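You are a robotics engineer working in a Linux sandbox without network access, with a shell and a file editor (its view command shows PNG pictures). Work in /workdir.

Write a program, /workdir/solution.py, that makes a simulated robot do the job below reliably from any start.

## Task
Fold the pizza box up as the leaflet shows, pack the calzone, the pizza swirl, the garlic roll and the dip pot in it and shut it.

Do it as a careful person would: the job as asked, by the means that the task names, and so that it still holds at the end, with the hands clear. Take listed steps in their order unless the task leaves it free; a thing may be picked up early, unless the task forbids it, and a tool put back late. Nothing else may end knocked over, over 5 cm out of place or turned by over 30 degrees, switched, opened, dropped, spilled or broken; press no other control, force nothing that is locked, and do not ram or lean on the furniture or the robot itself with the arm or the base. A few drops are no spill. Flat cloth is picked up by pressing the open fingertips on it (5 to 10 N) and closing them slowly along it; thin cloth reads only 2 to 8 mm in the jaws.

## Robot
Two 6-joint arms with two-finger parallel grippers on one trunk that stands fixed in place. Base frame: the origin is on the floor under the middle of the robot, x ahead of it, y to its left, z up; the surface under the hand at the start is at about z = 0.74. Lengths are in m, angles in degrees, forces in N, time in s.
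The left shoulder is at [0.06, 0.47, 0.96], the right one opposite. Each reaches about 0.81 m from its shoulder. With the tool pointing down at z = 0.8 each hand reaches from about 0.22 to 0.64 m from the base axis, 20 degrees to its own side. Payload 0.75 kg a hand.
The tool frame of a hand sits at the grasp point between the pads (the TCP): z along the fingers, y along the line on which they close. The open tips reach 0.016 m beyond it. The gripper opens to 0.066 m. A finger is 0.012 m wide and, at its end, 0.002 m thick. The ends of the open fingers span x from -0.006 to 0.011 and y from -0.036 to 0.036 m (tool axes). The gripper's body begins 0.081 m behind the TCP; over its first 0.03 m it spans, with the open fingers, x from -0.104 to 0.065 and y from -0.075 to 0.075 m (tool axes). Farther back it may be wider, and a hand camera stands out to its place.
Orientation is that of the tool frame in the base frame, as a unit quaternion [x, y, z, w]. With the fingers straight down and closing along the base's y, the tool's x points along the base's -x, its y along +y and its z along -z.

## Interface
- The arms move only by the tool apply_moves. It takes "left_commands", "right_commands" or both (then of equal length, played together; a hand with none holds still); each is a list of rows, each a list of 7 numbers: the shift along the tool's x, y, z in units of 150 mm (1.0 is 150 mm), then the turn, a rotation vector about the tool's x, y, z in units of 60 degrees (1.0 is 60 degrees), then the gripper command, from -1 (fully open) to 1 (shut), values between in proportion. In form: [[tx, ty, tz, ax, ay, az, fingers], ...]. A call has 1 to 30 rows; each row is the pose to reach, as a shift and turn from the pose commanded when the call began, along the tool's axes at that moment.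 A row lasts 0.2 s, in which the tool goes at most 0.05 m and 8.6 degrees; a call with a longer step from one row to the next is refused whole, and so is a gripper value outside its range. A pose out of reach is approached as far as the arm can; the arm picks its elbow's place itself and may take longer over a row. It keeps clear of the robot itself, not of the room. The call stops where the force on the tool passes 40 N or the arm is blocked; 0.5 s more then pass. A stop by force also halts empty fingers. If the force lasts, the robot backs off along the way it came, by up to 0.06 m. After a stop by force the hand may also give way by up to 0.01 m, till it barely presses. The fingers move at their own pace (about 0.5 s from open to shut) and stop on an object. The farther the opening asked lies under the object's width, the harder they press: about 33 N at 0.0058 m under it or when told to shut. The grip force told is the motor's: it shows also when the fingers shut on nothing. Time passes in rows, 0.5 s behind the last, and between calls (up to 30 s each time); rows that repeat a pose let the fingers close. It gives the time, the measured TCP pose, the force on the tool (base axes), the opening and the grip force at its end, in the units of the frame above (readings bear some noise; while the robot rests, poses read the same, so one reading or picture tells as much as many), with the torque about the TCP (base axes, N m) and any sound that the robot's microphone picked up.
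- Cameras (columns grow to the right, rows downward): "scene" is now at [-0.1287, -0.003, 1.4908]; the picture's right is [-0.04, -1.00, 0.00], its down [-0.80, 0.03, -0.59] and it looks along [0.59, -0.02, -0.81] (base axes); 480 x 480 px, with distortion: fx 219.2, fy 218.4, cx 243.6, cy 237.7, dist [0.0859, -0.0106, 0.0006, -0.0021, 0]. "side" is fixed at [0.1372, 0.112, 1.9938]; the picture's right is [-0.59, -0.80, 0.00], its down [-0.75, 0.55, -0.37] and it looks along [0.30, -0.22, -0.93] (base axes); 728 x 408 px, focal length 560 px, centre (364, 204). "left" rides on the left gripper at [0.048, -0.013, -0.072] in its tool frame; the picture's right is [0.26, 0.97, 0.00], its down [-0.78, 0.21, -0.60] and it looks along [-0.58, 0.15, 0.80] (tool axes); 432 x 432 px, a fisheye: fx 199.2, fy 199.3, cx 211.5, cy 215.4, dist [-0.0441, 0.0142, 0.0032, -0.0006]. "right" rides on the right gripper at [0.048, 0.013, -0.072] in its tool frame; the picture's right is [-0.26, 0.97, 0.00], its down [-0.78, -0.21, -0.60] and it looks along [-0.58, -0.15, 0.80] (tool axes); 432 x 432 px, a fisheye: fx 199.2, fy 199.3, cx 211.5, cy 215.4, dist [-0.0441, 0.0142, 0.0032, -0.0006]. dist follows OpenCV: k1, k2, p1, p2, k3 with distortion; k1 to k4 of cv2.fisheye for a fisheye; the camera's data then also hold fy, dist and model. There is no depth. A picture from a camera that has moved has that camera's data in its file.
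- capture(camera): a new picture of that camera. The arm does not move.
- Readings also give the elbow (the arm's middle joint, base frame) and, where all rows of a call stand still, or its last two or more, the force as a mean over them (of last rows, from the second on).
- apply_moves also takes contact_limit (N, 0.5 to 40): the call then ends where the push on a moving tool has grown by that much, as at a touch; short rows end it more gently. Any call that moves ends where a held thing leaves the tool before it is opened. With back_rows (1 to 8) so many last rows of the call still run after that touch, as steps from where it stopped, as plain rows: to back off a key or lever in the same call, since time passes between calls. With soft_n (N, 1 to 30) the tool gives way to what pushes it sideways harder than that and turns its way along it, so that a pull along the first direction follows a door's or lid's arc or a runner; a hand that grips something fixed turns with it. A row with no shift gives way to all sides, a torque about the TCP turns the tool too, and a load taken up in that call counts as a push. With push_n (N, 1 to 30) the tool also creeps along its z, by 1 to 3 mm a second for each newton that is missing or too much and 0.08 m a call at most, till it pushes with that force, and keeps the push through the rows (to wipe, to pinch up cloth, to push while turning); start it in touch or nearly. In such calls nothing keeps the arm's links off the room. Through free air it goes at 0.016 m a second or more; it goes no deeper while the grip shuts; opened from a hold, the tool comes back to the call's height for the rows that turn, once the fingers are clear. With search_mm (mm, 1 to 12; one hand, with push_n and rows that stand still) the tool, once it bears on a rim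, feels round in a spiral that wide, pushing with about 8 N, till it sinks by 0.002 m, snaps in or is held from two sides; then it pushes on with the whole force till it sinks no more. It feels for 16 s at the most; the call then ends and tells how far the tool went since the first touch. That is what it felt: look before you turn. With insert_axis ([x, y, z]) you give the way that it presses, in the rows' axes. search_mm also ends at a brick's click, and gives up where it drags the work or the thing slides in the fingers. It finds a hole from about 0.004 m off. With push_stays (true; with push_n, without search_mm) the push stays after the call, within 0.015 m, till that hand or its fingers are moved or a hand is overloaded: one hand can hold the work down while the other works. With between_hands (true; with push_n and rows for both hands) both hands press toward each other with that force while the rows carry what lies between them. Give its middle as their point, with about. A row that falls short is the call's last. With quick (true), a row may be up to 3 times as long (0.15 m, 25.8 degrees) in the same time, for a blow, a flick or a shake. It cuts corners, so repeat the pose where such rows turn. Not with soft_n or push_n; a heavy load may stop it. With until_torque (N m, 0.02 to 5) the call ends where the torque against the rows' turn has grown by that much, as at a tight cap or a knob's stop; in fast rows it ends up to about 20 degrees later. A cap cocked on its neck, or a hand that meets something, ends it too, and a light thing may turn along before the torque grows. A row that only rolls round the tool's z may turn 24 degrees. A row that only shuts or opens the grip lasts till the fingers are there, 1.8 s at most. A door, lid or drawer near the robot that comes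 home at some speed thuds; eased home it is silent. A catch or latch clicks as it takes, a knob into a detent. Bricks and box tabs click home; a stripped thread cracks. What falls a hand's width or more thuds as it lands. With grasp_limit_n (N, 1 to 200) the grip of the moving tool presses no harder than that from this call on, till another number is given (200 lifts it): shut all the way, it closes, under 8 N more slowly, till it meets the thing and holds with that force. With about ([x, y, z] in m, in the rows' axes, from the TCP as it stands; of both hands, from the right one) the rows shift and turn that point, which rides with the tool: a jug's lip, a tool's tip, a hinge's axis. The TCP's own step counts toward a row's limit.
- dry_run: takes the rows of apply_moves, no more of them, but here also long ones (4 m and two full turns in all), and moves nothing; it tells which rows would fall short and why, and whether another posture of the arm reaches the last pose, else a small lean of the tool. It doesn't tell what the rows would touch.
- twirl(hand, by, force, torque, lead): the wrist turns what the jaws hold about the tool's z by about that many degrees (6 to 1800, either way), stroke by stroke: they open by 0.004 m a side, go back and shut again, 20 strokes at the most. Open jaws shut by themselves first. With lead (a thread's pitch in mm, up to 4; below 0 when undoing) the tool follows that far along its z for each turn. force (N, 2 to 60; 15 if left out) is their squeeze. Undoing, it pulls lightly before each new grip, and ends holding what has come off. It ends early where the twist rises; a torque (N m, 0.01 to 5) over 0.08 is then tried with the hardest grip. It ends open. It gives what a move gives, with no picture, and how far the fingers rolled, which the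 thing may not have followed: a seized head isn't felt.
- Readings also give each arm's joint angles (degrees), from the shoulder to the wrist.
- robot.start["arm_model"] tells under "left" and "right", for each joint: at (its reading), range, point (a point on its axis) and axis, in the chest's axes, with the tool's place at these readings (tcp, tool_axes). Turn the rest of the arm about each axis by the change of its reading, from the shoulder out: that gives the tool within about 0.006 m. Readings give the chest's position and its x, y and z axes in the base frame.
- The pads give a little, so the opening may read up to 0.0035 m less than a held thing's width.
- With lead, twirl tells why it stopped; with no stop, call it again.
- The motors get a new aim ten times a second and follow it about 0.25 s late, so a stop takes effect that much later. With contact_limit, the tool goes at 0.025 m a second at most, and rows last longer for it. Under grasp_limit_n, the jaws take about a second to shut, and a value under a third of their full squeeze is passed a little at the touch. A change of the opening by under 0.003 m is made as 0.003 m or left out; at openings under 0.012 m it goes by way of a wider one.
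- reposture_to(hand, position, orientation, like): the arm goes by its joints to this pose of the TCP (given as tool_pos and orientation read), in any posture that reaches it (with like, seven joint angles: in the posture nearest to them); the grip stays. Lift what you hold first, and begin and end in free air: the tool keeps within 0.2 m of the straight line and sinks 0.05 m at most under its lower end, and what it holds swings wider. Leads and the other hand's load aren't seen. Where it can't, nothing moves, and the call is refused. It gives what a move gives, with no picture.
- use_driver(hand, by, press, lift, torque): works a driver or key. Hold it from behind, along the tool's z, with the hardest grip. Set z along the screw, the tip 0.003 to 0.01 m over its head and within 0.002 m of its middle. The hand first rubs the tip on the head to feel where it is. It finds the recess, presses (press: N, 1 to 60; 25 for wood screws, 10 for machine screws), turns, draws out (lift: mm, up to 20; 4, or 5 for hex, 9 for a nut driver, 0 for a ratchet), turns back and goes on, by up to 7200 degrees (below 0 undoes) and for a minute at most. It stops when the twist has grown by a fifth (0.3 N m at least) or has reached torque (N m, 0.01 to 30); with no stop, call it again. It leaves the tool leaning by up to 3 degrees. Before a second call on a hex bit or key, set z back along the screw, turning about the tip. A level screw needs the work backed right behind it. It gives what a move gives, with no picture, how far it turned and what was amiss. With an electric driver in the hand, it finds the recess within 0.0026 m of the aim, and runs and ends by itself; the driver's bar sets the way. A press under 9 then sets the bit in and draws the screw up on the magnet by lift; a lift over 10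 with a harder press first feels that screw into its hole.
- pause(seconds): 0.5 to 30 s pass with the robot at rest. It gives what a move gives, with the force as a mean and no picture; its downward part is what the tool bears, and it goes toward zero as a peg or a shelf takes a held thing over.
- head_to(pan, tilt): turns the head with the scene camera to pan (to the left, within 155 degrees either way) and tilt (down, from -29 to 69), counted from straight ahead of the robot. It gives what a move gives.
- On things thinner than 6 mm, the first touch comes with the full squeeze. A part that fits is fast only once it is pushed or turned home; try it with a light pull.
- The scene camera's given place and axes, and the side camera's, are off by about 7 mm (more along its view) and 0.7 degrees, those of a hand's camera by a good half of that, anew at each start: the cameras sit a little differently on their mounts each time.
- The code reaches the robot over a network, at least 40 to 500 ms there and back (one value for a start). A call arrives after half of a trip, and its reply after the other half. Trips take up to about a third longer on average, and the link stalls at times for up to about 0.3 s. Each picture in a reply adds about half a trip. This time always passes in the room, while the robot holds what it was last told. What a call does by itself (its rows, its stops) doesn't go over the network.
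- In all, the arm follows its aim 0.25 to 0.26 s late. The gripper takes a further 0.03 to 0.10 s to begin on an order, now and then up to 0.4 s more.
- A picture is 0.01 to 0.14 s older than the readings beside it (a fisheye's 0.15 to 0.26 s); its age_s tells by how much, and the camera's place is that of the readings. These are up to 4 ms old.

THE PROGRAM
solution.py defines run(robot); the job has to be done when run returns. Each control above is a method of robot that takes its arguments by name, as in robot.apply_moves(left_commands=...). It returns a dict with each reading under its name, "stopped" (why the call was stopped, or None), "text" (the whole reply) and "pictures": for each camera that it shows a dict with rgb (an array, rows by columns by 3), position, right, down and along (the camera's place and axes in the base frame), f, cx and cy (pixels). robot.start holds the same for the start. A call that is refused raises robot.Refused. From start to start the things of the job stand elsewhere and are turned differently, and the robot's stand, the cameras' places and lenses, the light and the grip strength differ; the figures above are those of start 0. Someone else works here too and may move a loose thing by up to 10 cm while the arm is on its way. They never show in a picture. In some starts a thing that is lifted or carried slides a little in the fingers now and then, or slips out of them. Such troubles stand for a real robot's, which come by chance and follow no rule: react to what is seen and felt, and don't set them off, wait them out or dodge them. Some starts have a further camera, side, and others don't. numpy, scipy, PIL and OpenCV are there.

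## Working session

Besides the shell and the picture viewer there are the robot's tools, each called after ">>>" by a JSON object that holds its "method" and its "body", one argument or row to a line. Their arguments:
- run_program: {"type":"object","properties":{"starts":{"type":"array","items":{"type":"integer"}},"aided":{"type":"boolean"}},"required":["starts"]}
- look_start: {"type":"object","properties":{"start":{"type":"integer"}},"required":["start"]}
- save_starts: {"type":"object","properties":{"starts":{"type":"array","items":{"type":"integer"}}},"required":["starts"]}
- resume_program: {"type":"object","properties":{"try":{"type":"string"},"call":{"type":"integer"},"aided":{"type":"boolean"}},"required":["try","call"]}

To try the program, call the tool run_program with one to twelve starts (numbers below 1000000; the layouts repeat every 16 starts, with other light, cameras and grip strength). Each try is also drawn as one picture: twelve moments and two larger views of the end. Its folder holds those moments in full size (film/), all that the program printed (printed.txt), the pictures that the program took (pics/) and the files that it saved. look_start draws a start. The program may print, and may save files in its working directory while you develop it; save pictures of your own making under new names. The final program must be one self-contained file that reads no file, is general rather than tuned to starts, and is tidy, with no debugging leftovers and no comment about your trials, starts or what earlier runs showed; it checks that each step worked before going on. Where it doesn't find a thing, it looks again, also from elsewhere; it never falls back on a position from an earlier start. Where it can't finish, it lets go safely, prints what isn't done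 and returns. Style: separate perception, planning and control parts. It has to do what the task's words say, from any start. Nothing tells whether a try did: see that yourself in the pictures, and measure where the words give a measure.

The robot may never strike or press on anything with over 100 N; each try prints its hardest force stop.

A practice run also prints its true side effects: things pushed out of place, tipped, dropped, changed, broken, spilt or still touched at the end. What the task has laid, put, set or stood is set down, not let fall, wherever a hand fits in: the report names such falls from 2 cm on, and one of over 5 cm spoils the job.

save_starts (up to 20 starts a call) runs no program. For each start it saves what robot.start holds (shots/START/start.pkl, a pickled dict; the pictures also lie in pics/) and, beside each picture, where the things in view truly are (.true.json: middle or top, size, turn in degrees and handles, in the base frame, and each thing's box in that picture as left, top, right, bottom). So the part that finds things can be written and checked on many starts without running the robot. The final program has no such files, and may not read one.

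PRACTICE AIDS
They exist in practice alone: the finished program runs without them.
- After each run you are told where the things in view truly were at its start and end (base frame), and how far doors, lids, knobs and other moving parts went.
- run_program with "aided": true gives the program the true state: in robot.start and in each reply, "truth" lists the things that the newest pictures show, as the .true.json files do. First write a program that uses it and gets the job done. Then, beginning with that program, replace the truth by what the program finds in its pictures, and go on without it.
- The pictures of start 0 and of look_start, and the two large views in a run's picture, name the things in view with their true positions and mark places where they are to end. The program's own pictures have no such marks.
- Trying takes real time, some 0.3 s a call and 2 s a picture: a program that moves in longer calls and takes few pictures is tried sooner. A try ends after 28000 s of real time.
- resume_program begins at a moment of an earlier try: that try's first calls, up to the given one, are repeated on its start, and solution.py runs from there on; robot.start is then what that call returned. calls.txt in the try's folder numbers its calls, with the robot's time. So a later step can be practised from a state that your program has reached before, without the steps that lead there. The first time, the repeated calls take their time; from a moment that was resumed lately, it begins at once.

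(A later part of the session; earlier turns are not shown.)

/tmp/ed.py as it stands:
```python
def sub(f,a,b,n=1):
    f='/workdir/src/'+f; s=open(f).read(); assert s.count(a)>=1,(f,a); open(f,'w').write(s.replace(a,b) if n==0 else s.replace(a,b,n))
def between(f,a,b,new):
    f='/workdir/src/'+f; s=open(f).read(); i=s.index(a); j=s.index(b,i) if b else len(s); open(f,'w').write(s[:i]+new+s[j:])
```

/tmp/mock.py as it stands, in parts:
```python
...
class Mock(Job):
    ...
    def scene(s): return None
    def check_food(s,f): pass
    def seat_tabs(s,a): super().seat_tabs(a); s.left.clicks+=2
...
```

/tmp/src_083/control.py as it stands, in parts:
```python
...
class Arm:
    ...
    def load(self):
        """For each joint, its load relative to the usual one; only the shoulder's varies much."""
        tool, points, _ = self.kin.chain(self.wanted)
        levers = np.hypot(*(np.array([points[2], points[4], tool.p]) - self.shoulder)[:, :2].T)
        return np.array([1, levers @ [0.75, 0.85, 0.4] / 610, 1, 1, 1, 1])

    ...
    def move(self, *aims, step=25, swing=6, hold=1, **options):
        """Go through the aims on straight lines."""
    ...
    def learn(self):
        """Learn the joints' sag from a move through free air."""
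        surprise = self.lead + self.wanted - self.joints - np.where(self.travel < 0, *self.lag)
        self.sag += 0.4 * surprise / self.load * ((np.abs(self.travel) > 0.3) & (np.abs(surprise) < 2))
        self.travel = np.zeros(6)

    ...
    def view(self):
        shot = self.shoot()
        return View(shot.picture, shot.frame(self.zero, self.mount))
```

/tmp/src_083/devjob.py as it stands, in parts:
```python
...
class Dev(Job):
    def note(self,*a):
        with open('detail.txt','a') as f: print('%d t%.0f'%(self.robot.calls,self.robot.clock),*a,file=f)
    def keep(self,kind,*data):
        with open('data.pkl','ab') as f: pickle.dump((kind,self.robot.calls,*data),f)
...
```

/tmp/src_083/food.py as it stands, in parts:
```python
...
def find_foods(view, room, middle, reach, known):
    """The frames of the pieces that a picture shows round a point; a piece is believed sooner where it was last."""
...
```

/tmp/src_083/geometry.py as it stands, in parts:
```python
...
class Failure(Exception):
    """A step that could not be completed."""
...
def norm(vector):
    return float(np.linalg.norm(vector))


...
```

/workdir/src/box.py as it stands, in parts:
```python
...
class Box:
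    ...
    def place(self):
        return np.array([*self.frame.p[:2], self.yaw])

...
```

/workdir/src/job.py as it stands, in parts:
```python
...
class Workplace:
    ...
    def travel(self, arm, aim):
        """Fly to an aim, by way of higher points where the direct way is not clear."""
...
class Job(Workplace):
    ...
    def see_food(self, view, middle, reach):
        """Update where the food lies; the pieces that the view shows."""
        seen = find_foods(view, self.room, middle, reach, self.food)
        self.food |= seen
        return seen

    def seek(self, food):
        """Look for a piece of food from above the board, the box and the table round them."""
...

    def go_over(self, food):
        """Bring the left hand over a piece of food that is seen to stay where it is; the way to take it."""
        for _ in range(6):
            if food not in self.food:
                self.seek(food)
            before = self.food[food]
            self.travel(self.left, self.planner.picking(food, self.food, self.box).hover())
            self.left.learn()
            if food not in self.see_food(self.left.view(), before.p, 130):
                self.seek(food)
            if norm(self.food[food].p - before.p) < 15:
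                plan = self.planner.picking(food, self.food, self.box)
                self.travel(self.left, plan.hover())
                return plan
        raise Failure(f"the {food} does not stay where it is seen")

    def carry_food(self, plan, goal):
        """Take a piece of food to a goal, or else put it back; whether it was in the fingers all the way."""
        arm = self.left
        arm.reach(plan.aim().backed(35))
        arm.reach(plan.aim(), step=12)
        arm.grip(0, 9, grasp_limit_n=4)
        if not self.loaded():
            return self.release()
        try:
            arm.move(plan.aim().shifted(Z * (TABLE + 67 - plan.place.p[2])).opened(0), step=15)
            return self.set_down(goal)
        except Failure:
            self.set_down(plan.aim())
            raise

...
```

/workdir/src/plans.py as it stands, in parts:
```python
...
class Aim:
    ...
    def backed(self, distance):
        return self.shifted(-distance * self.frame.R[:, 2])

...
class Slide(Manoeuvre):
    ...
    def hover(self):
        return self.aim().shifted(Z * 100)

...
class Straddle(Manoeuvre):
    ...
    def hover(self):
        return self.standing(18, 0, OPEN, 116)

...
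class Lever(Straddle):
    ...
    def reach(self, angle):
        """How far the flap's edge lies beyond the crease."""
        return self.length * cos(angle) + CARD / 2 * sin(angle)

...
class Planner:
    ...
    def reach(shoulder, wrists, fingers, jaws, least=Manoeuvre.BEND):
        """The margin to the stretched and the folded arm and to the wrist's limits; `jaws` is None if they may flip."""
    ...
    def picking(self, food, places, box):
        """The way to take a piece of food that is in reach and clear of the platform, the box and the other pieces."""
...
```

```bash
cd /workdir; cat > /tmp/t3.py <<'E'
import pickle,sys,glob,numpy as np
np.set_printoptions(precision=0,suppress=True)
for f in sorted(glob.glob('/workdir/runs/08[0-9]*/log.pkl')):
    L=pickle.load(open(f,'rb')); P={}; prev=None
    for c,n,k,r in L:
        for t in r.get('truth') or []:
            if t['name'] in('calzone','pizza swirl','garlic roll','dip pot','pizza box','cooling board'):
                p=1000*np.array(t['centre']); o=P.get(t['name'])
                if o is not None and np.linalg.norm(p-o[0])>15 and 'left_tool_pos' in r:
                    d=[np.linalg.norm(1000*np.array(r[h+'_tool_pos'])-p) for h in('left','right')]
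                    free=r['left_grip_width']>0.06 and abs(p[2]-o[0][2])<2
                    if t['name']!='pizza box' and free: print(f.split('/')[-2],o[1],c,n,t['name'],o[0],p,'hand',1000*np.array(r['left_tool_pos']),'prev',o[2])
                P[t['name']]=(p,c,1000*np.array(r.get('left_tool_pos',[0,0,0])))
E
python /tmp/t3.py; cat src/food.py
```

```text
083_start49 1037 1038 apply_moves garlic roll [472. 125. 762.] [393. 122. 762.] hand [461. 147. 798.] prev [447. 157. 851.]
084_start64 1247 1248 apply_moves dip pot [644.  89. 762.] [557.  69. 762.] hand [607. 114. 843.] prev [0 0 0]
084_start64 1301 1302 apply_moves calzone [317. -71. 755.] [328. -88. 755.] hand [ 326.  491. 1037.] prev [ 326.  491. 1037.]
084_start64 1301 1302 apply_moves garlic roll [ 395. -116.  755.] [ 410. -126.  755.] hand [ 326.  491. 1037.] prev [ 326.  491. 1037.]
084_start64 1301 1302 apply_moves dip pot [ 331. -137.  755.] [ 348. -153.  755.] hand [ 326.  491. 1037.] prev [ 326.  491. 1037.]
084_start77 1057 1058 apply_moves pizza swirl [307. 155. 760.] [247. 146. 760.] hand [304. 165. 805.] prev [295. 174. 856.]
from room import *

# ---------------------------------------------------------------------------
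# Perception: the food
# ---------------------------------------------------------------------------


def arc(radius, middle=0.0, span=360):
    """Points on a circle and their inward normals, as rows of four."""
    return np.array([(radius * cos(a), middle + radius * sin(a), -cos(a), -sin(a)) for a in range(3, span, 6)])


@dataclass
class Food:
    """The outlines that bound a piece of food on its near and its far side, their heights, and the fit that finds it."""

    foot: np.ndarray
    foot_height: float
    top: np.ndarray
    top_height: float
    enough: float


HALF_MOON = np.r_[arc(41, -20, 180), [(x, -20, 0, 1) for x in range(-38, 39, 4)]]
FOODS = {"calzone": Food(HALF_MOON, 3, HALF_MOON, 7, 0.58), "pizza swirl": Food(arc(25), 3, arc(25), 17, 0.45),
         "garlic roll": Food(arc(23), 4, arc(23), 13, 0.44), "dip pot": Food(arc(19), 1, arc(23), 23, 0.55)}


class FoodMap:
    """How well each piece of food fits each place of one level in a picture; baked food has more tint than the board."""

    STEP, MARGIN = 1.25, 38

    def __init__(self, view, room, middle, reach, level):
        self.view, self.planes = view, {}
        axes = [centre + np.arange(-reach - 45, reach + 45, self.STEP) for centre in middle[:2]]
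        self.grid = np.stack(np.meshgrid(*axes, [TABLE + level], indexing="ij"), -1)[:, :, 0]
        self.away = (self.grid - view.frame.p)[..., :2]
        red, green, blue = np.moveaxis(np.log(cv2.GaussianBlur(view.rgb, (0, 0), 0.5) + 10), -1, 0)
        tint = (red + green) / 2 - blue
        self.images = {"tint": tint - np.percentile(tint[view.usable > 0], 20), "shade": view.shade}
        self.usable = np.maximum(view.usable, np.float32(red - green > 0.35))
        board = view.project(room.board_frame(np.stack(np.meshgrid(range(-150, 151, 10), range(-40, 41, 10), [0]), -1)[:, :, 0]))
        wood = View.at(self.images["tint"], board)[View.at(view.usable, board) > 0.99]
        wood = np.clip(np.percentile(wood, 60), 0.2, 0.6) if len(wood) > 30 else 0.4
        tops = view.project(self.grid + Z * 20)
        steep = np.linalg.norm(self.away, axis=2) < 1.5 * (view.frame.p[2] - TABLE - level)
        self.seen = steep & (View.at(self.usable, tops) > 0.99)
        red, green, tint = (View.at(image, tops) for image in (red, green, self.images["tint"]))
        warm = self.mean(np.clip((tint - 0.06) / 0.12, 0, 1), 18)
        spiral = np.clip(self.mean(self.marks(green - red) > 0.04, 19) * warm / 0.35, 0, 1)
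        specks = np.clip(self.mean(np.minimum(self.marks(red), 0.08), 12) / 0.015, 0, 1)
        golden = np.clip((self.mean(tint, 14) / wood - 1.1) / 0.25, 0, 1)
        self.looks = dict(zip(FOODS, (golden * (1 - spiral), spiral, warm * specks * (1 - spiral), 1 - warm)))

    def disc(self, radius):
        return cv2.getStructuringElement(cv2.MORPH_ELLIPSE, (1 + 2 * round(radius / self.STEP),) * 2)

    def mean(self, image, radius):
        return cv2.filter2D(np.float32(image), -1, self.disc(radius) / self.disc(radius).sum())

    def marks(self, image):
        """How far small spots and thin lines lie below their surroundings."""
        return cv2.morphologyEx(image, cv2.MORPH_BLACKHAT, self.disc(3.5))

    def slopes(self, image, height, side):
        """The direction in which a level plane of an image rises; side 1 keeps only near edges, -1 only far ones."""
        if (image, height, side) not in self.planes:
            pixels = self.view.project(self.grid + Z * height)
            plane = cv2.morphologyEx(View.at(self.images[image], pixels), cv2.MORPH_CLOSE, self.disc(2.5))
            slope = np.dstack(np.gradient(cv2.GaussianBlur(plane, (0, 0), 1.0)))
            kept = (View.at(self.usable, pixels) > 0.99) & (side * (slope * self.away).sum(-1) >= 0)
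            self.planes[image, height, side] = slope * (kept / np.hypot(np.linalg.norm(slope, axis=2), 0.025))[..., None]
        return self.planes[image, height, side]

    def response(self, image, outline, height, yaw=0, side=0):
        """For each place, the mean rise of an image into an outline."""
        slopes = self.slopes(image, height, side)
        R, kernel = turn(Z * yaw)[:2, :2], np.zeros((2 * self.MARGIN + 1, 2 * self.MARGIN + 1, 2), np.float32)
        np.add.at(kernel, tuple(np.rint(outline[:, :2] @ R.T / self.STEP + self.MARGIN).astype(int).T), outline[:, 2:] @ R.T)
        return sum(cv2.filter2D(np.float32(slopes[..., i]), -1, kernel[..., i]) for i in (0, 1)) / len(outline)

    def fit(self, name, yaw):
        food = FOODS[name]
        near, top = self.response("tint", food.foot, food.foot_height, yaw, 1), (food.top, food.top_height)
        if name == "dip pot":
            shape = (near + self.response("shade", *top) - self.response("tint", *top)) / 2
        elif name == "garlic roll":
            shape = near + np.maximum(self.response("tint", *top, yaw, -1), self.response("shade", *top) / 2)
        else:
            shape = near + self.response("tint", *top, yaw, -1)
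        return shape * self.looks[name] * self.seen


def find_foods(view, room, middle, reach, known):
    """The frames of the pieces that a picture shows round a point; a piece is believed sooner where it was last."""
    maps = [FoodMap(view, room, middle, reach, level) for level in (BOARD_TOP, CARD / 2)]
    on_board = room.on_board(maps[0].grid)
    grid = np.where(on_board[..., None], maps[0].grid, maps[1].grid)

    def within(point, radius):
        return np.linalg.norm((grid - point)[..., :2], axis=-1) < radius

    fits, free, found = {}, within(middle, reach), {}
    for name, food in FOODS.items():
        yaws = range(0, 360, 6) if name == "calzone" else [0]
        fits[name] = np.array([np.where(on_board, maps[0].fit(name, yaw), maps[1].fit(name, yaw)) for yaw in yaws]) - food.enough
        fits[name] += 0.2 * within(known[name].p, 15) if name in known else 0
    while fits:
        name = max(fits, key=lambda name: (fits[name] * free).max())
        fit = fits.pop(name) * free
        if fit.max() > 0:
            yaw, i, j = np.unravel_index(fit.argmax(), fit.shape)
            found[name] = Frame(turn(Z * 6 * yaw), grid[i, j])
            free &= ~within(grid[i, j], 38)
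    return found
```

```bash
cd /workdir; python - <<'E'
exec(open('/tmp/ed.py').read())
between('job.py','    def go_over(self, food):','    def carry_food','''    def lies_ready(self, food, plan):
        """Whether a piece of food is seen right under the open fingers."""
        seen = find_foods(self.left.view(), self.room, plan.place.p, 60, {food: plan.place})
        return food in seen and norm(seen[food].p - plan.place.p) < 12

    def go_over(self, food):
        """Bring the left fingers just over a piece of food that is seen to stay where it is; the way to take it."""
        arm = self.left
        for attempt in range(6):
            if food not in self.food:
                self.seek(food)
            before = self.food[food]
            self.travel(arm, self.planner.picking(food, self.food, self.box).hover())
            arm.learn()
            if food not in self.see_food(arm.view(), before.p, 130):
                self.seek(food)
            if norm(self.food[food].p - before.p) < 15:
                plan = self.planner.picking(food, self.food, self.box)
                self.travel(arm, plan.hover())
                arm.reach(plan.aim().backed(35))
                if attempt > 2 or self.lies_ready(food, plan):
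                    return plan
                arm.move(plan.hover())
        raise Failure(f"the {food} does not stay where it is seen")

''')
sub('job.py','''        arm.reach(plan.aim().backed(35))
        arm.reach(plan.aim(), step=12)
''','''        arm.reach(plan.aim(), step=12)
''')
sub('devjob.py','''    def carry_food(''','''    def lies_ready(self,food,plan):
        t=self.robot.truth[food]; r=super().lies_ready(food,plan); t=self.robot.truth[food]
        self.keep('ready',self.robot.log[-1][3]['pictures']['left'],self.left.zero,self.left.mount,food,plan,self.room,t,self.left.reply)
        self.note('ready',food,r,'off %.0f'%norm(1000*np.array(t['centre'][:2])-plan.place.p[:2])); return r
    def carry_food(''')
E
sed -i 's/    def check_food(s,f): pass/    def lies_ready(s,f,p): return True/' dev/mock.py; python dev/mock.py 3
```

```text
3 calls 769 sim 1705 looks 95 moves Pr Ea Ea Sc Pr Pr Li Pa  cpu 22
```

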